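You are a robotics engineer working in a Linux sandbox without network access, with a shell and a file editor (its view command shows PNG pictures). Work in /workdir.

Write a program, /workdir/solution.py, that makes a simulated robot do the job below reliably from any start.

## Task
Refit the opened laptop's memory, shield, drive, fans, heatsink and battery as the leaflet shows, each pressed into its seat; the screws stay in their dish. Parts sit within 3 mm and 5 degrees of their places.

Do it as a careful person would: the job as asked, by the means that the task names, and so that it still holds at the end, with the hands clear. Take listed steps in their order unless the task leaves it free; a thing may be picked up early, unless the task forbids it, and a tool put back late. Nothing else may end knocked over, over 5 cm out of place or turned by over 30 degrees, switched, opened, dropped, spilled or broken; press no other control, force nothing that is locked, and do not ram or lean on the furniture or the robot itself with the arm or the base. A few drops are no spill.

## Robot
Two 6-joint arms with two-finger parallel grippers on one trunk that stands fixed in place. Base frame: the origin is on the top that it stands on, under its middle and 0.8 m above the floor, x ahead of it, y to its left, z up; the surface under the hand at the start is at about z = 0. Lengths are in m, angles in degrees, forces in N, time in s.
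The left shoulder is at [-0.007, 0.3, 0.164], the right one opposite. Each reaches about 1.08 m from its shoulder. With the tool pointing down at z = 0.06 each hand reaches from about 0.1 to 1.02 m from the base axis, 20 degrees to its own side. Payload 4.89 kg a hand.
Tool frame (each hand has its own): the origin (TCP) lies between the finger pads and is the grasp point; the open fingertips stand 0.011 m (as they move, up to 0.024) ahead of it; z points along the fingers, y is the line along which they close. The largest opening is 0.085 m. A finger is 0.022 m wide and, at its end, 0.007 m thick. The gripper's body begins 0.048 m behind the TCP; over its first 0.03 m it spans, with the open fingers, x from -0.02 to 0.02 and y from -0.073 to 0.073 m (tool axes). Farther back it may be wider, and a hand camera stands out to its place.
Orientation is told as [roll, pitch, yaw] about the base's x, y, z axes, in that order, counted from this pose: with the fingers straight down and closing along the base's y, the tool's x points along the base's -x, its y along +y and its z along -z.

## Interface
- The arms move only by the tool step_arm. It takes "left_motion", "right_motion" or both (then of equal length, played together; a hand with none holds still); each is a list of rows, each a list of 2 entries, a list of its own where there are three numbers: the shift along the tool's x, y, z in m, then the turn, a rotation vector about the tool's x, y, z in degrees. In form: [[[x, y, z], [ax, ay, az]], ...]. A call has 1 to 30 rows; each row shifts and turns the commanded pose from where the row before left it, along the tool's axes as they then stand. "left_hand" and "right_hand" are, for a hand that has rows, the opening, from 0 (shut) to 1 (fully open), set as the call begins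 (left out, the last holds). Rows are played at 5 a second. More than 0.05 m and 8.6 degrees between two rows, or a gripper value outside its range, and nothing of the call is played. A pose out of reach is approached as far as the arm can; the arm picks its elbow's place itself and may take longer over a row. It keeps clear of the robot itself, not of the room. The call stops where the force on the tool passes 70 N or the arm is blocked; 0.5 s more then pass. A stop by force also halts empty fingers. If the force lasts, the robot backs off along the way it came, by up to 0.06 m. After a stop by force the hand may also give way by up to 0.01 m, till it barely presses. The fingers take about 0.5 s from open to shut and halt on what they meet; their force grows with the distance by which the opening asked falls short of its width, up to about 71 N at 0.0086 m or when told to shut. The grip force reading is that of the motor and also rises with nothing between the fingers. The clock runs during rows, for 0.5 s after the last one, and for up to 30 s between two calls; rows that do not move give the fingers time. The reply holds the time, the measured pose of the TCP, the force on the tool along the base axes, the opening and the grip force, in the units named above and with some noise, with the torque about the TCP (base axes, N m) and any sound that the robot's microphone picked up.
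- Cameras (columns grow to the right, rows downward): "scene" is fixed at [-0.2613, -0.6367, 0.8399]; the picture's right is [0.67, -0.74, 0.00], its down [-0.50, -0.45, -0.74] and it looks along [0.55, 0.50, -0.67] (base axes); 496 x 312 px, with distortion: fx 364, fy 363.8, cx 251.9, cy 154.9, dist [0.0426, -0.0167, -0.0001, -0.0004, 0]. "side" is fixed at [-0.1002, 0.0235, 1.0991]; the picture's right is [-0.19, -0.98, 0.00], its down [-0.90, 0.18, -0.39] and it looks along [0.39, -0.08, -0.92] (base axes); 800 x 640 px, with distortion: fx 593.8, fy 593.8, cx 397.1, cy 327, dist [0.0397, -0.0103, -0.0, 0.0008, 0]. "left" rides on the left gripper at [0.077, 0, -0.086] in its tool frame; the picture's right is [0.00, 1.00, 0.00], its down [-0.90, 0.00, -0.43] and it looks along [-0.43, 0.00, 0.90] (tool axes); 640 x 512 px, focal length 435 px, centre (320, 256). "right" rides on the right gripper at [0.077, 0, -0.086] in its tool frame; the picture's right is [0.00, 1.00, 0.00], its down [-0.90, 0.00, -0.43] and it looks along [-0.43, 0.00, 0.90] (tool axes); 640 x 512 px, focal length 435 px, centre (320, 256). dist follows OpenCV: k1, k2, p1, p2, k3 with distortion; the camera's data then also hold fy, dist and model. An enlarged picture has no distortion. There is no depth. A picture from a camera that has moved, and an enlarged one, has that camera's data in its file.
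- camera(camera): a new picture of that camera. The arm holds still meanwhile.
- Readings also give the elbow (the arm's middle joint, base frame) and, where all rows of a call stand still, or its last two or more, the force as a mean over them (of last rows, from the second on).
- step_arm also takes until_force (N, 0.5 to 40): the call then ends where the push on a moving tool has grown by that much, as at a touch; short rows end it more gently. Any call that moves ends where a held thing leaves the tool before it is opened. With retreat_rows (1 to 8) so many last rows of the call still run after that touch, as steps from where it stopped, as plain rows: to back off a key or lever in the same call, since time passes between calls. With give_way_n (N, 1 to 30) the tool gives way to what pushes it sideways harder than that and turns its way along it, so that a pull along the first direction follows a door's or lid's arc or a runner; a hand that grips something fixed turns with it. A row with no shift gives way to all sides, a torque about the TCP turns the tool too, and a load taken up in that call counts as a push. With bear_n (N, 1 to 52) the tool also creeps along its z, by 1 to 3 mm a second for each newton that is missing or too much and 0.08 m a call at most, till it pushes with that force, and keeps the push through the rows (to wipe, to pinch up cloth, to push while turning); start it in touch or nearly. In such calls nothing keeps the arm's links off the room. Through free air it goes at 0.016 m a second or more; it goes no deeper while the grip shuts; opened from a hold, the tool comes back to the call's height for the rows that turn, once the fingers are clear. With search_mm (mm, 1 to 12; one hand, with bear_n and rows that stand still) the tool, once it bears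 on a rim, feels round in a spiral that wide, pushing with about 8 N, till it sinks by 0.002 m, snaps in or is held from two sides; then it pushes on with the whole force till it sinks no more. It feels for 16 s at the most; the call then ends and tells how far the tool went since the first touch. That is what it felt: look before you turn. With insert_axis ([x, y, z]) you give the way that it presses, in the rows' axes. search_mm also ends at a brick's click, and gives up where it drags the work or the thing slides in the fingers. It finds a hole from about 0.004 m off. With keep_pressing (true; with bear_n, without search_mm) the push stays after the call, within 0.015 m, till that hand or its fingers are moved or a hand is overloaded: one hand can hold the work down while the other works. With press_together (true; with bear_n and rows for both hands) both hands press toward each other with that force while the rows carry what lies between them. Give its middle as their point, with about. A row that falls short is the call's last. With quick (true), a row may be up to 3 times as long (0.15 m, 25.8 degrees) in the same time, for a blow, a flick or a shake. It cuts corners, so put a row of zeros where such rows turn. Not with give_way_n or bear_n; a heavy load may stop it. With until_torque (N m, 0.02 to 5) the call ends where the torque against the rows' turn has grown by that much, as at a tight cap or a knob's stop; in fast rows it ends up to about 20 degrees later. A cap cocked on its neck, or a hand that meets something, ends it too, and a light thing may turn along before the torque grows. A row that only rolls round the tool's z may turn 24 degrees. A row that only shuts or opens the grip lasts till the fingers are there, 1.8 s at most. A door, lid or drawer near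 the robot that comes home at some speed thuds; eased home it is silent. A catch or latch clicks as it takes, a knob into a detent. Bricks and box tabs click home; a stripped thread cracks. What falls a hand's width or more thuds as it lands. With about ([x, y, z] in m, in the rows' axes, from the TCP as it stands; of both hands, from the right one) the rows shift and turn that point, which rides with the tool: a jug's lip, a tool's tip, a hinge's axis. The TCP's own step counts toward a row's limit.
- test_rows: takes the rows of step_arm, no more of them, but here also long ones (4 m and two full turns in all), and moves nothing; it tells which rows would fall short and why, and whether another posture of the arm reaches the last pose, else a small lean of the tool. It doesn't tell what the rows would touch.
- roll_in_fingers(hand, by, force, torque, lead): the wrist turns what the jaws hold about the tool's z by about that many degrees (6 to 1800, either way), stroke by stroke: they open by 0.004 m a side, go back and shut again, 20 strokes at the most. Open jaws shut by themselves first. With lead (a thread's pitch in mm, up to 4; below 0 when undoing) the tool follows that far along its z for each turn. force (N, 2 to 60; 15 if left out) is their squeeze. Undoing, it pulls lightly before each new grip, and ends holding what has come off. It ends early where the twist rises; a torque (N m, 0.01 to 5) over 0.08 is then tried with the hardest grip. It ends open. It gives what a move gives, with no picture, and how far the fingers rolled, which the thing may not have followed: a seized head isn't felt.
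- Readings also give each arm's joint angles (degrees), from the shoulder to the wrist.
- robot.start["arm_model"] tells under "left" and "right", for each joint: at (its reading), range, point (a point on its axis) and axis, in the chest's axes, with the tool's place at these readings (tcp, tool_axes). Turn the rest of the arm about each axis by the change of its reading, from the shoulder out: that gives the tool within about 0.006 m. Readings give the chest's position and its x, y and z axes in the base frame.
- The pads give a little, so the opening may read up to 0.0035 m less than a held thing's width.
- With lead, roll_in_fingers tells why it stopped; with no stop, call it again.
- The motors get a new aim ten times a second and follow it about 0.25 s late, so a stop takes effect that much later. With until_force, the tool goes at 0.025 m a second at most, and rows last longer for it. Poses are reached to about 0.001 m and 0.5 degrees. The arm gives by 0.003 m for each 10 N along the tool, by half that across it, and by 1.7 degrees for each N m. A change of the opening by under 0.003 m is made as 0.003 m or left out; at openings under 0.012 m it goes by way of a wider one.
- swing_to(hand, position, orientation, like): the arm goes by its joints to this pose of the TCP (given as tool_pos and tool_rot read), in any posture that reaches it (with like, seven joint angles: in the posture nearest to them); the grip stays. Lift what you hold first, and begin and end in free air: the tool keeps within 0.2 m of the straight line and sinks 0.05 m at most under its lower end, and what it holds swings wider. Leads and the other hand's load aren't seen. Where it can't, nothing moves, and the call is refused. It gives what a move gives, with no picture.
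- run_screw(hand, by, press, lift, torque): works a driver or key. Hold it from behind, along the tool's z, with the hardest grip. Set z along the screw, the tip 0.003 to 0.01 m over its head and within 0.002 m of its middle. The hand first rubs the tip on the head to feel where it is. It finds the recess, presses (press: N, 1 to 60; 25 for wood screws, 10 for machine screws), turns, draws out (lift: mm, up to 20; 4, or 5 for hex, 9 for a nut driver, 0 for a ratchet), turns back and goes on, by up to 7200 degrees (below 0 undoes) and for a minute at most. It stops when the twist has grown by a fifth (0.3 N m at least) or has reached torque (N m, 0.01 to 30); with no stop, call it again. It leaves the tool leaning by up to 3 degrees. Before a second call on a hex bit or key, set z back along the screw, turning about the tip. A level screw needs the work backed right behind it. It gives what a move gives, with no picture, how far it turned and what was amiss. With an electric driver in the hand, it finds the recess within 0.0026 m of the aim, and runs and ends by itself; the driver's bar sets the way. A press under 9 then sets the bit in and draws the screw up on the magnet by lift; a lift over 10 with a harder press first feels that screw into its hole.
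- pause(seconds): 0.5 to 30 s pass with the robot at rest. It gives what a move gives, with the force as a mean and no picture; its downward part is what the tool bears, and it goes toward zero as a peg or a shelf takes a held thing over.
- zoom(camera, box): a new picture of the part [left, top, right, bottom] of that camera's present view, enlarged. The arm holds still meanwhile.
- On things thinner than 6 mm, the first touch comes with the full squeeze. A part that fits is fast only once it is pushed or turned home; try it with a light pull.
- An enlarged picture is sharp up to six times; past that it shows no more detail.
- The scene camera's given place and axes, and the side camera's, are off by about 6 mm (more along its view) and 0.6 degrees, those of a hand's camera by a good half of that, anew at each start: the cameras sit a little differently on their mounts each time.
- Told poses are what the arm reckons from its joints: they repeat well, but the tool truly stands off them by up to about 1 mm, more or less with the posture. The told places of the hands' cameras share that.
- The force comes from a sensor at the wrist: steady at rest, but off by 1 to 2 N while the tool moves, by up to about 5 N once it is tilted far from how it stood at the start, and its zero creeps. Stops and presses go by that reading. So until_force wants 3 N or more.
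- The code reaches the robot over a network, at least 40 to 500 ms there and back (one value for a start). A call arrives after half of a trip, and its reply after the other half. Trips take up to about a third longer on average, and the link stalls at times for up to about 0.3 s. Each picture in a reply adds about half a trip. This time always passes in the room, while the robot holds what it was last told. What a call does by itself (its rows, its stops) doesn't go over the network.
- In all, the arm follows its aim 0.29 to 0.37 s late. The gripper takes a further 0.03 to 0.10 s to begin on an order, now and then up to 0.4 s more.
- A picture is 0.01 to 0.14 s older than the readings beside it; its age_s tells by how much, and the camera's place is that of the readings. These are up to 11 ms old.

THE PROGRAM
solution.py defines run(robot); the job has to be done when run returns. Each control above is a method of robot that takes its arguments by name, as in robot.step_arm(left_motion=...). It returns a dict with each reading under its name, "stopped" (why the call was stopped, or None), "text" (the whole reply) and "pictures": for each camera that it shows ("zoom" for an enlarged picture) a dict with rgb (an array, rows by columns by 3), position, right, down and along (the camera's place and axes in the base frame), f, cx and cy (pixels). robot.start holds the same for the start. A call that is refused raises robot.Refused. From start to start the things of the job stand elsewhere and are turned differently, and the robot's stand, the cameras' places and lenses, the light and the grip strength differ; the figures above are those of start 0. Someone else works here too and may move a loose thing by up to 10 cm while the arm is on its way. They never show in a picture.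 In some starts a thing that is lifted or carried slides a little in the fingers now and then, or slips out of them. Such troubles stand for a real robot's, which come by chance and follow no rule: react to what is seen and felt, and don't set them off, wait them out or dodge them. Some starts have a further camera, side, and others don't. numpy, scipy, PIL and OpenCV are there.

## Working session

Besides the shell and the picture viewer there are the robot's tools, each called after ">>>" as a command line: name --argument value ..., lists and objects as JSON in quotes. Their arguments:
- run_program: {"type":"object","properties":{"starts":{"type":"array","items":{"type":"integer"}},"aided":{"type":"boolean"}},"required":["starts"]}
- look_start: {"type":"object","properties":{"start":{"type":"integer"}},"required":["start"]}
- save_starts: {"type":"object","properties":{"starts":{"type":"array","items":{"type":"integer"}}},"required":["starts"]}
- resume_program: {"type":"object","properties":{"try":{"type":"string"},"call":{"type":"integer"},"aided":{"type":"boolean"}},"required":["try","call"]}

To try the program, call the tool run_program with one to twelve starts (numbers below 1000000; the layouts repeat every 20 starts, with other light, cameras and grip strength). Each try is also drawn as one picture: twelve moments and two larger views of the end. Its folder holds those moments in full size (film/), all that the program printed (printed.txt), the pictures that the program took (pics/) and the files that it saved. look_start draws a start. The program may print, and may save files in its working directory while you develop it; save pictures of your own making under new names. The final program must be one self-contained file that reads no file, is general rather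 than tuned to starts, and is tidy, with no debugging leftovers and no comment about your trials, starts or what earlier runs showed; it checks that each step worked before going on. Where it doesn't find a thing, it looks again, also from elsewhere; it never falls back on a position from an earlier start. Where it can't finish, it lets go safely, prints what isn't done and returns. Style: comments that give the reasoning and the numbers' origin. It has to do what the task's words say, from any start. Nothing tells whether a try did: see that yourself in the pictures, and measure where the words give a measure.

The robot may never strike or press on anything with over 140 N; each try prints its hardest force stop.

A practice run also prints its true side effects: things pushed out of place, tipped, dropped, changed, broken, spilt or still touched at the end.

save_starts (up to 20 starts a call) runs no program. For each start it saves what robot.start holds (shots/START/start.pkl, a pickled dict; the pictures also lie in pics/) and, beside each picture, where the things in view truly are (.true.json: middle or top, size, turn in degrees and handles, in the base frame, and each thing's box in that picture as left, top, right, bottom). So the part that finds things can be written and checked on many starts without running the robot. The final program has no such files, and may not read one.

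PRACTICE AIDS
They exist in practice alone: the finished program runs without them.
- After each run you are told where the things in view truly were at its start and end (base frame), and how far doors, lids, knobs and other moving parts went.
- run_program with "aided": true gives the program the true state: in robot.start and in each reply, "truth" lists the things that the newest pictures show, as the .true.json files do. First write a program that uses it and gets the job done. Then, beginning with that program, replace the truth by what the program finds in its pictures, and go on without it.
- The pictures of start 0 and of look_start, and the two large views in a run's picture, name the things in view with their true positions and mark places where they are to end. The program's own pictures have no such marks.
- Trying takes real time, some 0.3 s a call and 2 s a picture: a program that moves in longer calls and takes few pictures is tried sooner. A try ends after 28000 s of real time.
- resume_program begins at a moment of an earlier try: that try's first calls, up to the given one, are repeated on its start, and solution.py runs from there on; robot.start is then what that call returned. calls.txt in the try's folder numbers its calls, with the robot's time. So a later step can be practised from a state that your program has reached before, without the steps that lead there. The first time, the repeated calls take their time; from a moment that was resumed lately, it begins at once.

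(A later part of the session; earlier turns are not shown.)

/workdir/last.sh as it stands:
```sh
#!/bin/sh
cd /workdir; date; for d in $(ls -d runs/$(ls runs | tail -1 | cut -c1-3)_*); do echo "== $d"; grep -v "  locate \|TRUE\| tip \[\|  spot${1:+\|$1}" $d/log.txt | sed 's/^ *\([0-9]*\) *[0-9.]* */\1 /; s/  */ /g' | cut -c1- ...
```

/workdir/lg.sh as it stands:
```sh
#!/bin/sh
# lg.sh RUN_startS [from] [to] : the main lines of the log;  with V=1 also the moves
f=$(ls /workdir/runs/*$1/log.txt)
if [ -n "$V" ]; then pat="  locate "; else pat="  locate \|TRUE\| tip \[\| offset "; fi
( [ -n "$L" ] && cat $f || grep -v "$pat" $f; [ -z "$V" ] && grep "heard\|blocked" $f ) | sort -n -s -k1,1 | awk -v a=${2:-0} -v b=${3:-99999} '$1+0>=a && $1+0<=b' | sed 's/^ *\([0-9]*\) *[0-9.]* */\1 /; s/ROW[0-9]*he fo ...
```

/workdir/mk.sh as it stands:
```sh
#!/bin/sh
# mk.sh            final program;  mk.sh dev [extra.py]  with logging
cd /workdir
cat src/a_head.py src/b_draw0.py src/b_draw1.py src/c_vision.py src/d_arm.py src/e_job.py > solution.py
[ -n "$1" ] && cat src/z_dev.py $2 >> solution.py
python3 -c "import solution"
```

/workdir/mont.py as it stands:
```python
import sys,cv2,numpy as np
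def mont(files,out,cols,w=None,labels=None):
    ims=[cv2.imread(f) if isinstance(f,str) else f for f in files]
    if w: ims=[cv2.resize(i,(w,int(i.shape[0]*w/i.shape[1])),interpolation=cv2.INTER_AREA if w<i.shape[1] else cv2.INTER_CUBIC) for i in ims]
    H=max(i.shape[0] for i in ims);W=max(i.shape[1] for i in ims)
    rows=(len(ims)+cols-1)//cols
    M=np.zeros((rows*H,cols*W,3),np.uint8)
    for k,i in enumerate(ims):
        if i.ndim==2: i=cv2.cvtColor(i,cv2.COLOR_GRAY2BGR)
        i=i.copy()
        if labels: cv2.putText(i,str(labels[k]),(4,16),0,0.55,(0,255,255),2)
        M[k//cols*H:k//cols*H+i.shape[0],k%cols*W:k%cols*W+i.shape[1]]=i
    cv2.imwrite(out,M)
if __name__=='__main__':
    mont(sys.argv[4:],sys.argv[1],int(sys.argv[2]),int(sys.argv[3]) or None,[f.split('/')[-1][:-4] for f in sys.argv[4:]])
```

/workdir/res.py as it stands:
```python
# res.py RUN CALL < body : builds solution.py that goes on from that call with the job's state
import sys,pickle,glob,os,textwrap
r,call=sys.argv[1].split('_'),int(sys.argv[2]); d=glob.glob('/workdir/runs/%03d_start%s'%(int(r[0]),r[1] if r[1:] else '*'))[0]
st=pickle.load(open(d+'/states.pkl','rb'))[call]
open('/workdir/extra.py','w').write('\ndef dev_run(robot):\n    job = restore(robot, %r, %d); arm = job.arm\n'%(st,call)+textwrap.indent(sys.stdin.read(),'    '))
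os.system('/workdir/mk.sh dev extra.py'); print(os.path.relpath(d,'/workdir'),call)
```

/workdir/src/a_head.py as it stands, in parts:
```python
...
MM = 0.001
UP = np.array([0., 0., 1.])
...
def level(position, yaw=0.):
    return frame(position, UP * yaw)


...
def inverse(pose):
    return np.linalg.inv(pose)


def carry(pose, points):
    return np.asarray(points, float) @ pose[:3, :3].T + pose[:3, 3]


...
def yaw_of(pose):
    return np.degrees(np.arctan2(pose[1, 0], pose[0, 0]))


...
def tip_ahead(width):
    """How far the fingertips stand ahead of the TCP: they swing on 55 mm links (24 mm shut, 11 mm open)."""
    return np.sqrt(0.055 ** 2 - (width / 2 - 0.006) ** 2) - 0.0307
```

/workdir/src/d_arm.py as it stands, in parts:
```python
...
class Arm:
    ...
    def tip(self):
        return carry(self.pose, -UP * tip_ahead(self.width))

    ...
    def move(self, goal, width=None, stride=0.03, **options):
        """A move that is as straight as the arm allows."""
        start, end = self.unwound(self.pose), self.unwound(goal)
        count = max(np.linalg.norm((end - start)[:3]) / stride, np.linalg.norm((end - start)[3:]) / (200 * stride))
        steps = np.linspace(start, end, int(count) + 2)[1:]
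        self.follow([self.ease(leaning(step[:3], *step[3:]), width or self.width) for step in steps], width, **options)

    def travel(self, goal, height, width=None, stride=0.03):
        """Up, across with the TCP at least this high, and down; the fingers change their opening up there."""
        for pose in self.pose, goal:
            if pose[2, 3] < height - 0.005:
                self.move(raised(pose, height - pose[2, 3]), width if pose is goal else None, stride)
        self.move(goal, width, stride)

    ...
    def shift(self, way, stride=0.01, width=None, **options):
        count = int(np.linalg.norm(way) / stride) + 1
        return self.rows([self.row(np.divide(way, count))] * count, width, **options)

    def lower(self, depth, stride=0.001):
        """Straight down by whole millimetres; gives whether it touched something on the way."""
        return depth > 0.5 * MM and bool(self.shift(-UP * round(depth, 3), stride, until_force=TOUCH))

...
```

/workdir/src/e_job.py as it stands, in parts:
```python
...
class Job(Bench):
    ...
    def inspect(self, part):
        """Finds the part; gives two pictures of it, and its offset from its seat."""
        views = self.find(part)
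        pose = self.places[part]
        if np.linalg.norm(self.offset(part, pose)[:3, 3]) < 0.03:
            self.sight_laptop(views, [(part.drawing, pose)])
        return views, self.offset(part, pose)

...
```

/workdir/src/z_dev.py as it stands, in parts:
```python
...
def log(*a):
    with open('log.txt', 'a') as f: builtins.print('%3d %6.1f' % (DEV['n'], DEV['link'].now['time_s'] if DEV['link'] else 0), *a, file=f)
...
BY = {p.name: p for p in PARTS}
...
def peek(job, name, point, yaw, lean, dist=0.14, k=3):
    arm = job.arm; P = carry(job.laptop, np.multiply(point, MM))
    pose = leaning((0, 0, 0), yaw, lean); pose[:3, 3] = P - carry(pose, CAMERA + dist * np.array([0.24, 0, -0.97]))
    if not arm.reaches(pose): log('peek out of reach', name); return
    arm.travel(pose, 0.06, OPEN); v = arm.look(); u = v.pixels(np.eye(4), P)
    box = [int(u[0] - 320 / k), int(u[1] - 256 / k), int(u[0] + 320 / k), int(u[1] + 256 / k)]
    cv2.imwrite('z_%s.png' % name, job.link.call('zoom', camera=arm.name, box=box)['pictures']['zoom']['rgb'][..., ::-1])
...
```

```bash
cd /workdir && ./last.sh; head -3 runs/052_start12/calls.txt; tail -2 runs/052_start12/calls.txt
```

```text
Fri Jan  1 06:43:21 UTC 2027
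== runs/053_start12
332 TAP (18, 163, 0.3) 18.33 []
341 TAP (18, -161, 0.3) 15.33 []
355 SWEEP 30.0,143.6 z16.5 F-1.3,-0.6,0.9 | 29.3,144.5 z16.5 F-0.9,-0.1,1.0 | 29.2,145.4 z16.3 F-0.7,0.1,1.0 | 29.4,146.3 z16.3 F-1.0,0.2,1.1 | 29.7,147.4 z16.3 F-0.5,0.0,0.6
360 INSPECT heatsink left (0.06 -0.30 2.28 | 0.81 -0.55 -0.19)
365 TAP (18, 163, 0.3) 18.23 []
372 TAP (18, -161, 0.3) 15.61 []
385 PRESSED heatsink [12.5 5. 0.2] left 1.3 t:17.13 10:16.31 25:16.19 50:15.76 25:15.80 10:15.64['pop'] 2:16.29 
390 INSPECT heatsink left (-0.14 -0.46 2.27 | 0.71 -0.01 -0.00)
404 PRESSED heatsink [ 18. 163. 0.3] left 0.5 t:16.91 10:16.27 25:15.23 50:13.79 25:14.03 10:14.37 2:15.63 
409 INSPECT heatsink left (0.04 0.59 1.14 | 0.33 0.29 -0.04)
420 PRESSED heatsink [12.5 5. 0.2] left 1.9 t:15.71 10:15.49 25:14.37['snap'] 50:13.97 25:14.17 10:14.31 2:14.48 
425 INSPECT heatsink left (0.20 0.19 -0.11 | 0.29 0.13 -0.09)
1 1.5 s step_arm
2 4.5 s step_arm
3 6.1 s step_arm
467 871.8 s step_arm
468 873.6 s step_arm
```

```bash
cd /workdir && grep -v touch runs/053_start12/log.txt | grep "stopped" | cut -c1-250; V=1 ./lg.sh 053_start12 376 425 | cut -c1-140; cat runs/053_start12/printed.txt | tail -3
```

```text
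331  613.8     left {'until_force': 3.5} tip [331.2  211.42  18.33] [-0.2, 0.0, -0.2] F [-1.3, 0.4, 0.8] w 0.0 49.2 ['stopped in row 9 (leftthe force on the tool changed by']
340  629.1     left {'until_force': 3.5} tip [ 331.4  -112.34   15.33] [-0.1, 0.0, -0.2] F [-0.9, 0.9, 1.9] w 0.0 51.8 ['stopped in row 8 (leftthe force on the tool changed by']
364  666.3     left {'until_force': 3.5} tip [331.7  211.94  18.23] [0.1, 0.0, 0.1] F [-1.4, -0.3, 0.4] w 0.0 50.0 ['stopped in row 10 (lef the force on the tool changed b']
371  679.2     left {'until_force': 3.5} tip [ 331.06 -112.1    15.63] [0.0, 0.1, 0.1] F [-1.5, 0.0, 1.7] w 0.0 51.6 ['stopped in row 8 (leftthe force on the tool changed by']
378  691.0     left {'until_force': 3.5} tip [325.9   53.5   17.13] [0.0, 0.0, 0.1] F [-0.7, 0.2, 1.2] w 0.0 51.8 ['stopped in row 9 (leftthe force on the tool changed by']
397  728.0     left {'until_force': 3.5} tip [330.64 212.84  16.93] [0.1, -0.1, 0.1] F [-0.9, -1.1, 1.0] w 0.0 51.6 ['stopped in row 11 (lef the force on the tool changed b']
399  731.6     left {'give_way_n': 2, 'bear_n': 25} tip [330.7  212.78  15.23] [0.2, 0.0, 0.1] F [-1.7, -0.1, 4.1] w 0.0 51.5 ['stopped in row 3 (leftthe force on the tool passed its']
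413  759.3     left {'until_force': 3.5} tip [325.44  54.86  15.73] [-0.1, -0.1, 0.1] F [-1.6, -0.5, 1.4] w 0.0 51.7 ['stopped in row 9 (leftthe force on the tool changed by']
376 left dn tip [324.76 54.2 21.33] [0.0, 0.1, 0.1] F [-0.8, 0.0, 0.5] w 0.0 49.5 
378 left dn tip [325.9 53.5 17.13] [0.0, 0.0, 0.1] F [-0.7, 0.2, 1.2] w 0.0 51.8 ['touch']
379 left {'give_way_n': 2, 'bear_n': 10} tip [325.86 53.6 16.33] [0.0, 0.1, 0.2] F [-2.9, 2.0, 11.7] w 0.0 52.2 
380 left {'give_way_n': 2, 'bear_n': 25} tip [325.92 53.64 16.23] [0.1, 0.2, 0.2] F [-0.8, -0.1, 24.0] w 0.0 52.1 
381 left {'give_way_n': 2, 'bear_n': 50} tip [325.82 53.56 15.93] [-0.1, 0.9, 0.2] F [-1.5, 0.1, 49.4] w 0.0 51.8 
382 left {'give_way_n': 2, 'bear_n': 25} tip [325.8 53.62 16.03] [0.3, 1.2, 0.2] F [0.5, 0.5, 25.8] w 0.0 51.8 
383 left {'give_way_n': 2, 'bear_n': 10} tip [325.18 53.54 15.83] [0.1, 1.0, 0.2] F [1.0, -1.4, 9.7] w 0.0 51.6 ['heard: pop']
384 left {'give_way_n': 2, 'bear_n': 2} tip [324.26 53.72 16.53] [0.3, 1.3, 0.2] F [-1.7, 0.7, 3.4] w 0.0 51.8 
385 PRESSED heatsink [12.5 5. 0.2] left 1.3 t:17.13 10:16.31 25:16.19 50:15.76 25:15.80 10:15.64['pop'] 2:16.29 
390 INSPECT heatsink left (-0.14 -0.46 2.27 | 0.71 -0.01 -0.00)
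393 left dn tip [330.6 212.78 23.13] [0.2, 0.0, 0.1] F [-0.2, -0.3, 1.0] w 0.0 49.5 
397 left dn tip [330.64 212.84 16.93] [0.1, -0.1, 0.1] F [-0.9, -1.1, 1.0] w 0.0 51.6 ['touch']
398 left {'give_way_n': 2, 'bear_n': 10} tip [330.83 212.74 16.33] [0.1, -0.3, 0.1] F [-0.8, 0.0, 9.1] w 0.0 51.6 
399 left {'give_way_n': 2, 'bear_n': 25} tip [330.7 212.78 15.23] [0.2, 0.0, 0.1] F [-1.7, -0.1, 4.1] w 0.0 51.5 ['stopped in row 3 (leftthe
400 left {'give_way_n': 2, 'bear_n': 50} tip [330.98 212.58 13.83] [0.2, -0.2, 0.1] F [-1.6, 0.8, 49.2] w 0.0 51.6 
401 left {'give_way_n': 2, 'bear_n': 25} tip [330.8 212.58 14.03] [0.2, 0.0, 0.1] F [0.5, -0.4, 26.3] w 0.0 51.7 
402 left {'give_way_n': 2, 'bear_n': 10} tip [330.07 212.93 14.43] [0.3, 0.3, 0.2] F [-0.7, -0.5, 9.8] w 0.0 52.2 
403 left {'give_way_n': 2, 'bear_n': 2} tip [329.19 213.13 15.73] [0.3, 0.5, 0.1] F [-1.0, -0.4, 2.0] w 0.0 51.5 
404 PRESSED heatsink [ 18. 163. 0.3] left 0.5 t:16.91 10:16.27 25:15.23 50:13.79 25:14.03 10:14.37 2:15.63 
409 INSPECT heatsink left (0.04 0.59 1.14 | 0.33 0.29 -0.04)
412 left dn tip [325.14 55.16 20.13] [-0.1, -0.1, 0.1] F [-0.9, 0.2, 0.8] w 0.0 49.5 
413 left dn tip [325.44 54.86 15.73] [-0.1, -0.1, 0.1] F [-1.6, -0.5, 1.4] w 0.0 51.7 ['touch']
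414 left {'give_way_n': 2, 'bear_n': 10} tip [325.68 54.36 15.53] [-0.1, -0.2, 0.0] F [-0.9, 0.1, 9.1] w 0.0 51.9 
415 left {'give_way_n': 2, 'bear_n': 25} tip [325.27 54.57 14.43] [-0.3, 0.3, 0.1] F [-2.0, 0.0, 24.5] w 0.0 51.4 ['heard: snap']
416 left {'give_way_n': 2, 'bear_n': 50} tip [325.21 54.47 14.24] [-0.3, 1.4, 0.1] F [-2.2, -0.4, 50.2] w 0.0 51.5 
417 left {'give_way_n': 2, 'bear_n': 25} tip [325.31 54.5 14.44] [0.0, 1.4, 0.1] F [0.9, -0.5, 23.7] w 0.0 51.8 
418 left {'give_way_n': 2, 'bear_n': 10} tip [325.09 54.62 14.64] [0.3, 1.7, 0.1] F [-1.0, 1.6, 8.7] w 0.0 51.5 
419 left {'give_way_n': 2, 'bear_n': 2} tip [324.11 54.92 14.84] [0.3, 1.9, 0.1] F [-1.4, 0.4, 1.3] w 0.0 50.1 
420 PRESSED heatsink [12.5 5. 0.2] left 1.9 t:15.71 10:15.49 25:14.37['snap'] 50:13.97 25:14.17 10:14.31 2:14.48 
425 INSPECT heatsink left (0.20 0.19 -0.11 | 0.29 0.13 -0.09)
real 270 s; 0 troubles; sssssps 5 seated
```

```bash
cd /workdir && python3 res.py 52_12 323 <<'E'
H = BY['heatsink']; S = job.laptop @ H.seat
def prof(pts, yaw=0):
    out = []
    for i, pt in enumerate(pts):
        p = carry(S, np.multiply((*pt, 0), MM)); p[2] = 0.0205 + tip_ahead(0); goal = level(p, yaw_of(S) + yaw)
        arm.travel(goal, 0.06, 0) if i == 0 else arm.move(goal, stride=0.015)
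        arm.lower(0.012); t = carry(inverse(S), arm.tip) * 1000; out.append('%.1f,%.1f: %.1f' % (t[0], t[1], arm.tip[2] * 1000)); arm.shift(UP * (0.021 - arm.tip[2]))
    log('PROBE', ' | '.join(out), job.link.sounds[5:])
peek(job, 'fin_far', (10, 152, 15), 60, -15, 0.13, 4)
peek(job, 'fin_near', (-60, 150, 15), 80, -15, 0.13, 4)
prof([(30, y) for y in (142, 145, 147, 149, 151, 153, 155, 157, 174, 177, 180, 183)])
prof([(x, 163) for x in (-10, 45, 62, 64, 66, 68, 70)])
prof([(30, -y) for y in (137, 140, 143, 146, 149)])
job.inspect(H)
E
```

```text
runs/052_start12 323
```

>>> resume_program --try "runs/052_start12" --call 323

```text
start 12: the program ran to its end; ended at 752 s after 94 calls; force stops 0; side effects: none; picture: runs/054_start12/film.png
truly, at the start (base frame, m): memory module middle [0.281, 0.48, 0.016], turned -89.0 degrees; memory shield middle [0.216, 0.479, 0.013], turned -89.0 degrees; teal ssd middle [0.251, 0.385, 0.016], turned 1.0 degrees; brown cooling fan middle [0.233, 0.677, 0.018], turned -89.0 degrees; black cooling fan middle [0.239, 0.586, 0.018], turned -89.0 degrees; heatsink middle [0.387, 0.543, 0.016], turned -89.0 degrees; laptop battery middle [0.524, -0.08, 0.005], turned -90.0 degrees; keyboard connector latch middle [0.365, 0.036, 0.012], turned to -0.0 degrees (shut 0.0, open 90.0); touchpad connector latch middle [0.364, 0.074, 0.012], turned to -0.0 degrees (shut 0.0, open 90.0); keyboard ribbon cable middle [0.388, 0.036, 0.009], turned to -0.0 degrees (shut 0.0, open 50.0); touchpad ribbon cable middle [0.388, 0.073, 0.009], turned to -0.0 degrees (shut 0.0, open 50.0); backlight ribbon cable middle [0.376, 0.011, 0.01], turned to -0.0 degrees (shut 0.0, open 50.0); sensor ribbon cable middle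 [0.377, 0.0, 0.01], turned to -0.0 degrees (shut 0.0, open 50.0); opened laptop middle [0.348, 0.05, 0.012], turned -90.0 degrees; usb board connector latch middle [0.364, -0.029, 0.012], turned to -0.0 degrees (shut 0.0, open 90.0); laptop lid middle [0.349, 0.05, 0.003], turned to -0.0 degrees (shut 0.0, open 135.0)
truly, at the end (base frame, m): memory shield middle [0.273, 0.106, 0.012], turned -91.0 degrees; teal ssd middle [0.237, 0.072, 0.012], turned -91.0 degrees; brown cooling fan middle [0.321, 0.191, 0.011], turned -90.0 degrees; black cooling fan middle [0.32, -0.033, 0.011], turned -88.0 degrees; heatsink middle [0.303, 0.074, 0.014], turned -88.0 degrees; laptop battery middle [0.524, -0.08, 0.005], turned -90.0 degrees; opened laptop middle [0.346, 0.074, 0.012], turned -91.0 degrees; blue precision screwdriver middle [0.202, 0.063, 0.011], turned 1.0 degrees; keyboard connector latch middle [0.362, 0.06, 0.012], turned to -0.0 degrees (shut 0.0, open 90.0); backlight connector latch middle [0.363, 0.034, 0.012], turned to -0.0 degrees (shut 0.0, open 90.0); laptop lid middle [0.347, 0.074, 0.003], turned to -0.0 degrees (shut 0.0, open 135.0); sensor connector latch middle [0.362, 0.023, 0.012], turned to -0.0 degrees (shut 0.0, open 90.0); touchpad connector latch middle [0.363, 0.097, 0.012], turned to -0.0 degrees (shut 0.0, open 90.0); backlight ribbon cable middle [0.374, 0.034, 0.01], turned to -0.0 degrees (shut 0.0, open 50.0); usb board connector latch middle [0.361, -0.006, 0.012], turned to -0.0 degrees (shut 0.0, open 90.0); sensor ribbon cable middle [0.374, 0.023, 0.01], turned to -0.0 degrees (shut 0.0, open 50.0)
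truly, parts that move: keyboard connector latch turns from 0 (shut) to 90 (open) degrees: -0 at the start, -0 to -0 on the way, -0 at the end; touchpad connector latch turns from 0 (shut) to 90 (open) degrees: -0 at the start, -0 to -0 on the way, -0 at the end; keyboard ribbon cable turns from 0 (shut) to 50 (open) degrees: -0 at the start, -0 to -0 on the way, 0 at the end; touchpad ribbon cable turns from 0 (shut) to 50 (open) degrees: -0 at the start, -0 to -0 on the way, -0 at the end; backlight ribbon cable turns from 0 (shut) to 50 (open) degrees: -0 at the start, -0 to -0 on the way, -0 at the end; sensor ribbon cable turns from 0 (shut) to 50 (open) degrees: -0 at the start, -0 to -0 on the way, -0 at the end; usb board connector latch turns from 0 (shut) to 90 (open) degrees: -0 at the start, -0 to -0 on the way, -0 at the end; laptop lid turns from 0 (shut) to 135 (open) degrees: -0 at the start, -0 to -0 on the way, -0 at the end
<run_path>.Trouble: the laptop is not where it was

real 232 s; 0 troubles; sssssps 5 seated
```

```bash
cd /workdir && W=400 ./last.sh; python3 mont.py v/a.png 2 800 runs/054_start12/z_fin_far.png runs/054_start12/z_fin_near.png
```

```text
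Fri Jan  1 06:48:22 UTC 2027
== runs/054_start12
366 PROBE 30.1,142.0: 14.0 | 29.6,144.6: 13.8 | 30.3,147.3: 14.0 | 30.7,148.1: 15.1 | 30.9,150.8: 15.9 | 29.3,153.3: 16.0 | 29.8,154.1: 15.8 | 30.2,155.8: 16.3 | 29.7,173.1: 18.7 | 30.0,177.1: 18.4 | 30.0,180.1: 18.1 | 30.5,181.8: 18.8 []
389 PROBE -10.0,163.0: 14.0 | 45.2,163.5: 14.1 | 62.1,162.9: 13.2 | 63.5,162.8: 13.4 | 66.9,163.2: 10.4 | 68.0,163.0: 10.4 | 69.8,162.5: 10.4 ['pop', 'snap']
406 PROBE 31.0,-136.5: 14.7 | 30.1,-140.3: 14.6 | 29.6,-143.5: 14.5 | 30.7,-146.1: 14.7 | 30.8,-149.4: 16.4 ['pop', 'snap']
417 Traceback (most recent call last):
 File "solution.py", line 1227, in dev_run
 job.inspect(H)
 ~~~~~~~~~~~^^^
 File "solution.py", line 1092, in new
 r = old(*a, **k); after(r, *a, **k); return r
 File "solution.py", line 895, in inspect
 self.sight_laptop(views, [(part.drawing, pose)])
 ~~~~~~~~~~~~~~~~~^^^^^^^^^^^^^^^^^^^^^^^^^^^^^^^
 File "solution.py", line 830, in sight_laptop
 raise Trouble('the laptop is not where it was')
 <run_path>.Trouble: the laptop is not where it was
 
```

View /workdir/v/a.png

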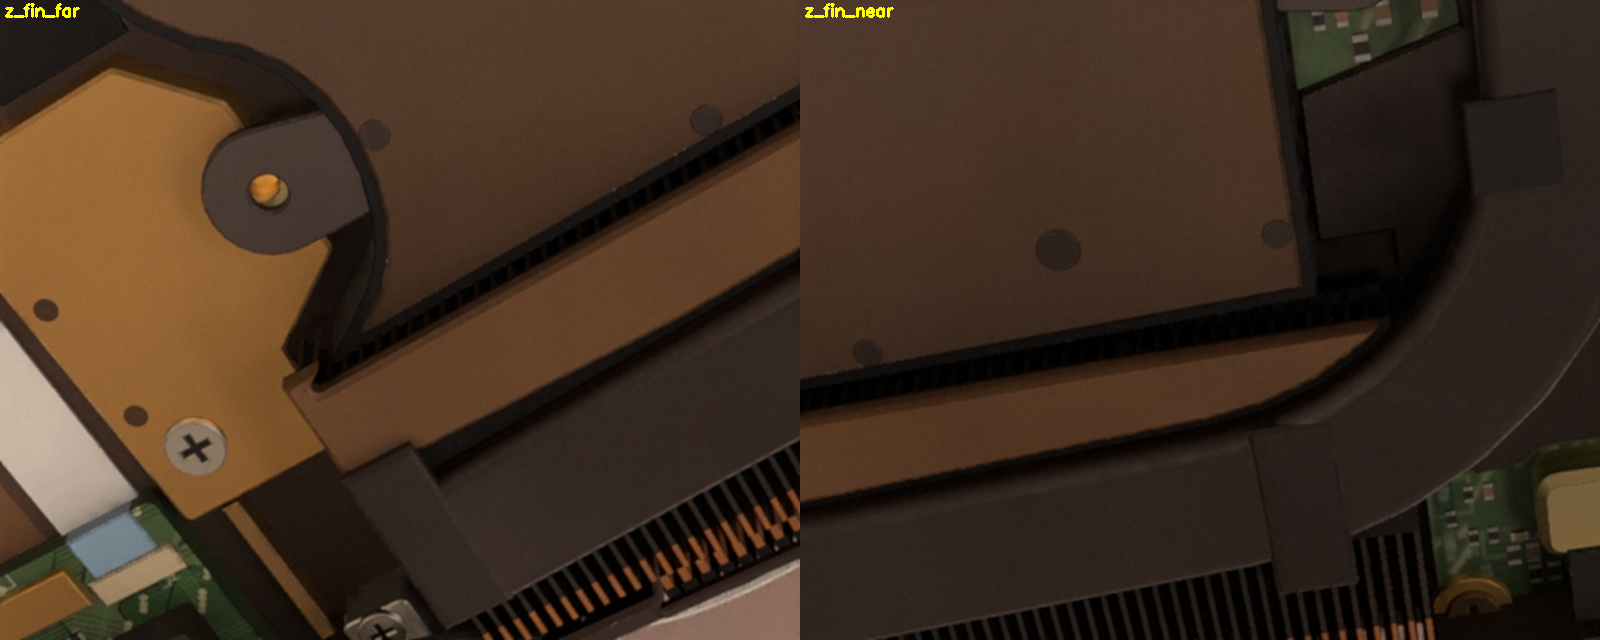

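```bash
cd /workdir && wc -l src/* && cat src/a_head.py && cat src/e_job.py
```

```text
   78 src/a_head.py
   45 src/b_draw0.py
  106 src/b_draw1.py
  174 src/c_vision.py
  229 src/d_arm.py
  444 src/e_job.py
  165 src/m0.py
  134 src/z_dev.py
 1375 total
import contextlib
import itertools
import re

import cv2
import numpy as np
from scipy import fft
from scipy.optimize import least_squares
from scipy.spatial.transform import Rotation

MM = 0.001
UP = np.array([0., 0., 1.])


class Trouble(Exception):
    """A step did not work; the message says how."""


class Slip(Trouble):
    """The robot ended a move because what it held seemed to leave the fingers."""


# ---------------------------------------------------------------- poses (4 x 4, metres, degrees)

def frame(position=(0, 0, 0), turn=(0, 0, 0)):
    """The pose with this origin, turned by this rotation vector."""
    pose = np.eye(4)
    pose[:3, :3] = Rotation.from_rotvec(turn, degrees=True).as_matrix()
    pose[:3, 3] = position
    return pose


def level(position, yaw=0.):
    return frame(position, UP * yaw)


def leaning(position, yaw, lean, roll=0.):
    """A pose from the angles in which the robot tells its tool's orientation."""
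    return frame(position, Rotation.from_euler('xyz', [roll, lean, yaw], degrees=True).as_rotvec(degrees=True))


def raised(pose, height):
    return frame(UP * height) @ pose


def inverse(pose):
    return np.linalg.inv(pose)


def carry(pose, points):
    return np.asarray(points, float) @ pose[:3, :3].T + pose[:3, 3]


def turn_of(pose):
    return Rotation.from_matrix(pose[:3, :3]).as_rotvec(degrees=True)


def yaw_of(pose):
    return np.degrees(np.arctan2(pose[1, 0], pose[0, 0]))


def tilt_of(pose):
    return np.degrees(np.arccos(min(1., pose[2, 2])))


def flat(pose):
    return level(pose[:3, 3], yaw_of(pose))


def wrap(angle):
    return (angle + 180) % 360 - 180


def tip_ahead(width):
    """How far the fingertips stand ahead of the TCP: they swing on 55 mm links (24 mm shut, 11 mm open)."""
    return np.sqrt(0.055 ** 2 - (width / 2 - 0.006) ** 2) - 0.0307


# ---------------------------------------------------------------- the parts
# Outlines alone fit look-alikes too (a blue module, a black drive, the shield's own bed), and fit either way round.
# These tests tell them apart; each ratio lies between what the thing itself gives and what they give.

def green_board(colours):
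    red, green, blue = np.median(colours(-10, -6, -25, 25), 0)
    return green > 1.1 * max(red, blue)


def teal_with_contacts(colours):
    red, green, blue = np.median(colours(-4, 4, -25, 25), 0)
    return min(green, blue) > 1.3 * red and np.median(colours(-8, 8, 38.3, 38.8)[:, 0]) > 1.5 * red


def plain_with_mark(colours):
    lid = colours(-16, -2, -30, 30).mean(1)
    mark, around = colours(3, 7, -8.5, -5.5), colours(-1, 11, -13, -1)
    return lid.std() < 0.15 * lid.mean() and np.median(mark) < 0.95 * np.median(around)


def brown_plate(colours):
    plate, hub = np.median(colours(-42, -28, -12, 12), 0), np.median(colours(-7, 7, -7, 7), 0)
    return plate[0] / plate[2] > 1.17 * hub[0] / hub[2]  # against the grey hub, which shares the light's colour


def black_plate(colours):
    return not brown_plate(colours)


def dark_with_label(colours):
    return np.median(colours(-12, 12, -127, -97)) > 2 * np.median(colours(-25, 25, -85, -50))


class Part:
    """Lengths are given in mm.

    seat: x, y, z and yaw of the part in the laptop, once it has snapped in. grip: x, y and yaw of the hand on it.
    width: between the pads there. squeeze: how much narrower the jaws are asked to be, at about 7 N a millimetre.
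    release: the height over the seat at which the fingertips are just clear of what stands beside it.
    presses: where to push it home. carry: the height of its top on the way.
    """

    def __init__(self, name, drawing, test, seat, grip, width, release, presses, squeeze=2.8, carry=52):
        self.name, self.drawing, self.test = name, drawing, test
        self.seat = level(np.multiply(seat[:3], MM), seat[3])
        self.grip = level((grip[0] * MM, grip[1] * MM, -OVERLAP), grip[2])
        self.width, self.squeeze, self.release, self.carry = np.multiply((width, squeeze, release, carry), MM)
        self.presses = np.multiply(presses, MM)

    def hold(self, turn, lean):
        """The hand's pose in the part's frame, turned half round or not, and leaning about the closing line."""
        # A leaning finger reaches down with one corner; the strip of pad that meets the part is centred on the grip.
        strip = np.sign(lean) * min(FINGER, OVERLAP / np.tan(np.radians(abs(lean) or 1))) / 2
        return self.grip @ level((0, 0, 0), turn) @ frame((strip, 0, 0)) @ on_tips(lean, self.width)

    def looks_right(self, view, pose):
        return self.test is None or self.test(lambda *patch: view.colours(pose, *patch))


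def on_tips(lean, width):
    """The pose of a leaning hand whose fingertips' lowest edge is at the origin."""
    return frame(turn=(0, lean, 0)) @ frame((-np.sign(lean) * FINGER / 2, 0, tip_ahead(width)))


OVERLAP = 0.0043  # of the fingertips below a part's top: under 3 mm they slide off, and its rest is 5 mm down

# In the leaflet's order. Seats: screw holes over their bosses, the rest as the leaflet's view from above has them.
PARTS = [
    Part('memory', MEMORY, green_board, (-72.9, 29.9, 12.1, 0.2), (0, 0, 0), 67.2, 4, [(2, 0, 0.9)]),
    Part('drive', DRIVE, teal_with_contacts, (-111.1, -4.3, 12.8, 0.2), (0, 0, 0), 80, 5.5, [(3, 0, 0)]),
    Part('shield', SHIELD, plain_with_mark, (-74.9, 29.9, 14.4, 0), (0, 0, 0), 74, 2, [(0, 0, 0)]),
    Part('brown fan', BROWN_FAN, brown_plate, (-16.2, 119.2, 14, 0.9), (-6.2, -2.7, 1.2), 69.3, 1, [(-28, 0, 0)]),
    Part('black fan', BLACK_FAN, black_plate, (-17.6, -115.5, 14, 0.1), (-6.2, 2.3, -1.5), 70.8, 1, [(-28, 0, 0)]),
    Part('heatsink', HEATSINK, None, (-37.9, -1.7, 14.1, 0.2), (-44.1, -86, 90.6), 16, 2.1,
         [(18, 163, 0.3), (18, -161, 0.3), (12.5, 5, 0.2)], squeeze=6),
    # The battery passes over an antenna lead that stands 50 mm high.
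    Part('battery', BATTERY, dark_with_label, (74.6, -3.2, 14.2, 0), (0, 0, -90), 62, 0, [(0, 0, 0)], squeeze=5, carry=68),
]


# ---------------------------------------------------------------- finding things

LIKELY = 0.45  # share of fitting edges worth a closer look: clutter gives about 0.4, the thing itself 0.55 to 1


class Bench:
    """What is known of the laptop and the parts, and the means to look for them."""

    def __init__(self, robot):
        self.link = Link(robot)
        self.arms = [Arm(self.link, 'left'), Arm(self.link, 'right')]
        self.laptop = None
        self.places = {}  # where each part was last seen
        self.seated = {}  # where each fitted part sits in the laptop
        self.overviews = {}  # the latest picture of each strip of the bench
        self.searched = set()  # which part was sought in which picture

    def use(self, arm):
        if arm is not self.arm:
            self.arm.park()
            self.arm = arm
            arm.unpark()

    def covers(self, laptop):
        return [(part.drawing, laptop @ pose) for part, pose in self.seated.items()]

    def look_from(self, pose):
        self.arm.travel(pose, CLEAR, OPEN)
        return self.arm.look()

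    def close_views(self, point, distance):
        """Two pictures of a point, if possible from ways 20 degrees apart, which tells its height to 0.3 mm."""
        poses = self.arm.lookouts(point, distance, (-25, 25, 0, -55, 55), (4, 12, -4, 20, -12, 28, -20, -28))
        if not poses:
            return []
        eyes = [carry(pose, CAMERA) for pose in poses]
        apart = np.minimum(np.linalg.norm(eyes - eyes[0], axis=1), distance * np.radians(20))
        return [self.look_from(poses[0]), self.look_from(poses[apart.argmax()])]

    def overview(self, arm, y, x=0.3, lean=12):
        """A picture of half a metre of the bench, if that arm can take it."""
        pose = leaning((x, y, 0.3), 0, lean)
        if arm.reaches(pose):
            self.use(arm)
            self.overviews[arm, y, x, lean] = self.look_from(pose)
            yield self.overviews[arm, y, x, lean]

    def wide_views(self, last):
        """Pictures in which to search: round where a thing was last, those at hand, then the whole bench anew."""
        at_hand = list(self.overviews.values())
        slants = (0.3, 12), (0.3, -8), (0.24, 22)  # x and lean for the bench's middle, its back and its front
        if last is not None:
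            for slant in slants:
                yield from self.overview(self.arm, last[1, 3], *slant)
        yield from reversed(at_hand)
        left, right = self.arms
        strips = [(left, -0.3), (left, 0.2), (left, 0.5), (left, 0.8), (left, -0.05), (right, -0.55), (right, -0.8)]
        for slant in slants:
            for strip in sorted(strips, key=lambda strip: strip + slant in self.overviews):
                yield from self.overview(*strip, *slant)

    def spot_laptop(self, view):
        for start in view.anywhere(LAPTOP, 0, 2):
            pose, share = fit(LAPTOP, start, [view], self.covers(start), play=(0.006, 1.5), whole=0.3)
            if share > LIKELY:
                return pose

    def spot_part(self, part, view):
        if (part, view) in self.searched:
            return None
        self.searched.add((part, view))
        starts = [start @ level((0, 0, 0), turn) for start in view.anywhere(part.drawing, 0.015, 6) for turn in (0, 180)]
        found = [fit(part.drawing, start, [view], play=(0.006, 3), whole=0.8) for start in starts]
        found = [(pose, share) for pose, share in found if share > LIKELY and part.looks_right(view, pose)]
        return max(found, key=lambda item: item[1])[0] if found else None

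    def find_laptop(self):
        last = self.laptop
        if last is None or not self.calibrate(last):
            guesses = (self.spot_laptop(view) for view in self.wide_views(last))
            if not any(self.calibrate(guess) for guess in guesses if guess is not None):
                raise Trouble('the laptop is nowhere to be seen')

    def calibrate(self, guess):
        """Measures the laptop and how the camera sits on the hand: it lies flat, in one place, in every view."""
        arm, sightings = self.arm, []
        poses = [pose for yaw in (-70, 0, 70, -35, 35) for pose in
                 arm.lookouts(carry(guess, (-0.02, 0, 0.01)), 0.25, [yaw], (12, 20, 28, 4, -4, -12, -20))[:1]]
        for view in map(self.look_from, poses[:3]):
            seen, share = locate(LAPTOP, guess, [view], 0.02, 4, self.covers(guess), play=(0.005, 1))
            if share > LIKELY:
                sightings.append((view.told, inverse(view.camera) @ seen))
        if len(sightings) < 3:
            return False
        corners = np.array([(x, y, 0.01) for x in (-0.08, 0.06) for y in (-0.1, 0.1)])

        def posed(x):
            return frame(x[:3] * MM, x[3:6]), level(guess[:3, 3] * [1, 1, 0] + x[6:9] * MM, yaw_of(guess) + x[9])

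        def gaps(x):
            mount, laptop = posed(x)
            return np.ravel([carry(told @ mount @ seen, corners) - carry(laptop, corners) for told, seen in sightings])

        # The mount is good to about 4 mm and 0.4 degrees, a sighting to 0.4 mm, the bench's height to 0.2 mm.
        x = least_squares(lambda x: np.r_[gaps(x) / (0.4 * MM), x[:3] / 4, x[3:6] / 0.4, x[8] / 0.2], np.zeros(10)).x
        if abs(gaps(x)).max() > 0.002:  # it was moved between the pictures
            return False
        arm.mount[:], self.laptop = posed(x)
        arm.calibrated = True
        return True

    def sight_laptop(self, views, covers):
        pose, share = locate(LAPTOP, self.laptop, views, 0.006, 2, self.covers(self.laptop) + covers,
                             play=(0.0007, 0.15), whole=0.08)
        if share < LIKELY:
            self.arm.calibrated = False  # so that it is looked for afresh
            raise Trouble('the laptop is not where it was')
        self.laptop = pose

    def plan(self, hold, poses, width):
        """The arm, and its hold(turn, lean), that reach a part at all these poses with the least lean; or no hold."""
        options = []
        for arm, turn in itertools.product(self.arms, (0, 180)):
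            for lean in sorted(range(-32, 33, 2), key=abs):
                hands = [flat(pose) @ hold(turn, lean) for pose in poses]
                if all(arm.reaches(raised(hand, height), width) for hand in hands for height in (0, 0.035, 0.07)):
                    # With the camera on the robot's side of the hand it stays clear of the leaflet.
                    behind = sum(max(0, abs(yaw_of(hand)) - 100) for hand in hands)
                    cost = abs(lean) + 6 * (arm is not self.arm) + 0.2 * behind + 5 * (turn != 0)
                    options.append((cost, arm, hold(turn, lean)))
                    break
        return min(options, key=lambda option: option[0])[1:] if options else (self.arm, None)

    def plan_carry(self, part, pose):
        return self.plan(part.hold, [pose, self.laptop @ part.seat], part.width + 0.005)

    def employ(self, arm):
        self.use(arm)
        if not arm.calibrated:
            self.find_laptop()

    def confirm(self, part, guess):
        """Close pictures of the place, and the part's pose in them, or None."""
        self.employ(self.plan_carry(part, guess)[0])
        views = self.close_views(guess[:3, 3], max(0.19, 1.6 * part.drawing.size))
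        if views:
            pose, share = locate(part.drawing, guess, views, 0.015, 8, play=(0.006, 3))
            if share > LIKELY and any(part.looks_right(view, pose) for view in views):
                return views, pose
        return views, None

    def find(self, part):
        """Two close pictures of the part; its pose is then in places."""
        last = self.places.get(part)
        for guess in itertools.chain([last], (self.spot_part(part, view) for view in self.wide_views(last))):
            for _ in range(2):
                if guess is None:
                    break
                views, pose = self.confirm(part, guess)
                if pose is not None:
                    self.places[part] = pose
                    return views
                guess = self.spot_part(part, views[0]) if views else None  # it may lie just beside
        raise Trouble(f'the {part.name} is nowhere to be seen')


# ---------------------------------------------------------------- the job

class Job(Bench):
    def __init__(self, robot):
        super().__init__(robot)
        self.taken = None  # the hand's pose where it took what it now holds

    def offset(self, part, pose):
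        return inverse(self.laptop @ part.seat) @ pose

    def inspect(self, part):
        """Finds the part; gives two pictures of it, and its offset from its seat."""
        views = self.find(part)
        pose = self.places[part]
        if np.linalg.norm(self.offset(part, pose)[:3, 3]) < 0.03:
            self.sight_laptop(views, [(part.drawing, pose)])
        return views, self.offset(part, pose)

    def feel(self, part):
        if abs(self.arm.width - part.width) > 0.003 or self.arm.read('grasp_force') < 3:
            raise Trouble(f'the {part.name} is not between the fingers')

    def pick(self, part, hold, views):
        """Takes the part; gives its pose in the hand's frame."""
        arm = self.arm
        arm.travel(raised(self.places[part] @ hold, 0.024), CLEAR, min(part.width + 0.009, OPEN))
        close = arm.look()
        if fit(part.drawing, self.places[part], [close])[1] < LIKELY:
            raise Trouble(f'the {part.name} is not where it was')
        pose = self.places[part] = locate(part.drawing, self.places[part], views + [close], 0.003, 3)[0]
        goal = (pose if tilt_of(pose) > 1.5 else flat(pose)) @ hold  # a lesser tilt may be the measurement's
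        arm.move(raised(goal, 0.011), stride=0.004)
        arm.settle(raised(goal, 0.011))
        arm.lower(0.011)
        if arm.pose[2, 3] - goal[2, 3] > 0.004:
            raise Trouble(f'the fingers find no room beside the {part.name}')
        arm.fingers(part.width - part.squeeze)
        self.feel(part)
        self.taken, self.taken_from = arm.pose, pose[:2, 3].copy()
        held = inverse(arm.pose) @ pose
        arm.shift(UP * 0.008, 0.002)
        self.bring(part, held, raised(pose, max(0.02, part.carry - pose[2, 3])), 0.01)
        return self.sight_held(part, held, arm.look())

    def bring(self, part, held, pose, stride):
        """Moves the held part to a pose. A jolt may be taken for its loss, so the fingers are asked before giving up."""
        for _ in range(3):
            try:
                self.arm.move(pose @ inverse(held), stride=stride)
                return
            except Slip:
                pass
            finally:
                self.places[part] = self.arm.pose @ held
                self.feel(part)
        raise Trouble(f'the {part.name} keeps shifting in the fingers')

    def sight_held(self, part, held, view):
        self.feel(part)
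        hand = self.arm.pose
        pose, share = locate(part.drawing, hand @ held, [view], 0.006, 6, play=(0.0005, 0.7), whole=0.1)
        if share < 0.35:
            raise Trouble(f'the {part.name} does not show in the hand as it was taken')
        return inverse(hand) @ pose

    def sight_both(self, part, held):
        """The part's pose in the hand, and the laptop's, from one picture, so that the arm's errors cancel."""
        view = self.arm.look()
        held = self.sight_held(part, held, view)
        self.sight_laptop([view], [(part.drawing, self.arm.pose @ held)])
        return held

    def place(self, part, held):
        arm = self.arm
        start, seat = flat(arm.pose @ held), self.laptop @ part.seat
        start[2, 3] = height = max(start[2, 3], part.carry)
        # The leaflet stands just behind the laptop: first toward the robot, and any big turn over the laptop's middle.
        stops = [frame((min(0, seat[0, 3] - start[0, 3]), 0, 0)) @ start]
        if part.drawing.size > 0.1 and abs(wrap(yaw_of(start) - yaw_of(seat))) > 15:
            stops += [level((*self.laptop[:2, 3], height), yaw_of(pose)) for pose in (start, seat)]
        for stop in stops + [raised(seat, height - seat[2, 3])]:
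            self.bring(part, held, stop, 0.02)
        held = self.sight_both(part, held)
        for height in part.release + 0.01, part.release + 0.003:
            for _ in range(4):
                goal = raised(self.laptop @ part.seat, height) @ inverse(held)
                arm.descend(goal)
                held = self.sight_both(part, held)
                offset = self.offset(part, arm.pose @ held)
                if abs(offset[:2, 3]).max() < 0.65 * MM and abs(yaw_of(offset)) < 0.4:
                    break
        if arm.lower(offset[2, 3] - part.release):
            arm.shift(UP * MM)  # fingertips that bear on something would catch on it as they open
        self.places[part] = arm.pose @ held
        self.let_go()

    def let_go(self):
        """Opens only a little before rising: a finger that met the rim would push the loose laptop along."""
        self.taken = None
        self.arm.fingers(self.arm.width + 0.003)
        if self.arm.pose[2, 3] < CLEAR:
            self.arm.shift(UP * 0.04)

    def recover(self, part):
        """After a trouble: what is still held goes back to where it was taken, and the hand comes up empty."""
        arm = self.arm
        if self.taken is not None and arm.read('grasp_force') > 3:
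            with contextlib.suppress(Trouble):
                arm.travel(raised(self.taken, 0.01), self.taken[2, 3] + 0.04, stride=0.02)
            arm.lower(arm.tip[2], 0.002)
            self.places[part][:2, 3] = self.taken_from
        self.let_go()

    def height(self):
        """Of the shut fingertips' lowest edge."""
        return self.arm.tip[2] - FINGER / 2 * abs(self.arm.pose[2, 0])

    def touch(self, part, spot):
        """Sets the shut fingertips on a spot of the part's top."""
        place = level(carry(self.places[part], spot), yaw_of(self.places[part]))
        arm, hold = self.plan(lambda turn, lean: level((0, 0, 0), turn) @ on_tips(lean, 0), [place], 0)
        if hold is None:
            raise Trouble(f'neither hand reaches the {part.name}')
        self.use(arm)
        arm.travel(raised(place @ hold, 0.02), CLEAR, 0)
        arm.descend(raised(place @ hold, 0.005))
        if not arm.lower(0.01):
            raise Trouble(f'the {part.name} is not under the fingers')

    def slide(self, part):
        """Draws the part to its seat under the fingertips, whose rubber holds better than what it lies on."""
        self.touch(part, part.presses[0])
        arm = self.arm
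        goal = flat(self.laptop @ part.seat) @ inverse(flat(self.places[part])) @ arm.pose
        goal[2, 3] = arm.pose[2, 3]
        arm.move(goal, stride=0.003, **arm.bearing(4))
        arm.shift(UP * 0.03, 0.005)

    def snapped(self):
        """Whether all parts laid in so far are fast: each snap fastens one of them, and each pop frees one."""
        return self.link.sounds.count('snap') - self.link.sounds.count('pop') > len(self.seated)

    def press(self, part, spot):
        """Push fits take up to 45 N; the lesser pushes spare those that need less."""
        self.touch(part, spot)
        forces = [2]
        for force in (10, 25, 50):
            if not self.snapped():
                self.arm.push(force)
                forces.append(force)
        # Eased off by steps: an arm that springs back all at once drags the part out of its seat again.
        for force in forces[-2::-1]:
            self.arm.push(force)
        self.arm.shift(UP * 0.03, 0.005)

    def refit(self, part):
        """Looks, does what the part's place calls for, and looks again, until it has snapped into its seat."""
        tried = []
        for _ in range(14):
            try:
                views, offset = self.inspect(part)
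                gap, skew = np.linalg.norm(offset[:2, 3]), abs(yaw_of(offset))
                if self.snapped() and gap < 0.003 and skew < 5:
                    self.seated[part] = part.seat @ offset
                    return
                if gap < 0.0018 and skew < 3 and tried[-1:] != ['press']:
                    tried.append('press')
                    for spot in part.presses:
                        if not self.snapped():
                            self.press(part, spot)
                elif gap < 0.01 and part.name in ('memory', 'drive', 'shield', 'battery'):
                    tried.append('slide')
                    self.slide(part)
                else:
                    tried.append('carry')
                    arm, hold = self.plan_carry(part, self.places[part])
                    if hold is None:
                        raise Trouble(f'neither hand reaches both the {part.name} and its seat')
                    if arm is self.arm:
                        self.place(part, self.pick(part, hold, views))
            except Trouble as trouble:
                print(f'{part.name}: {trouble}')
                self.recover(part)
        raise Trouble(f'the {part.name} is not seated')

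    def begin(self):
        for arm in self.arms:
            arm.draw_back()
        self.arms[1].park()
        self.find_laptop()


def run(robot):
    job = Job(robot)
    job.begin()
    for part in PARTS:
        job.refit(part)
```

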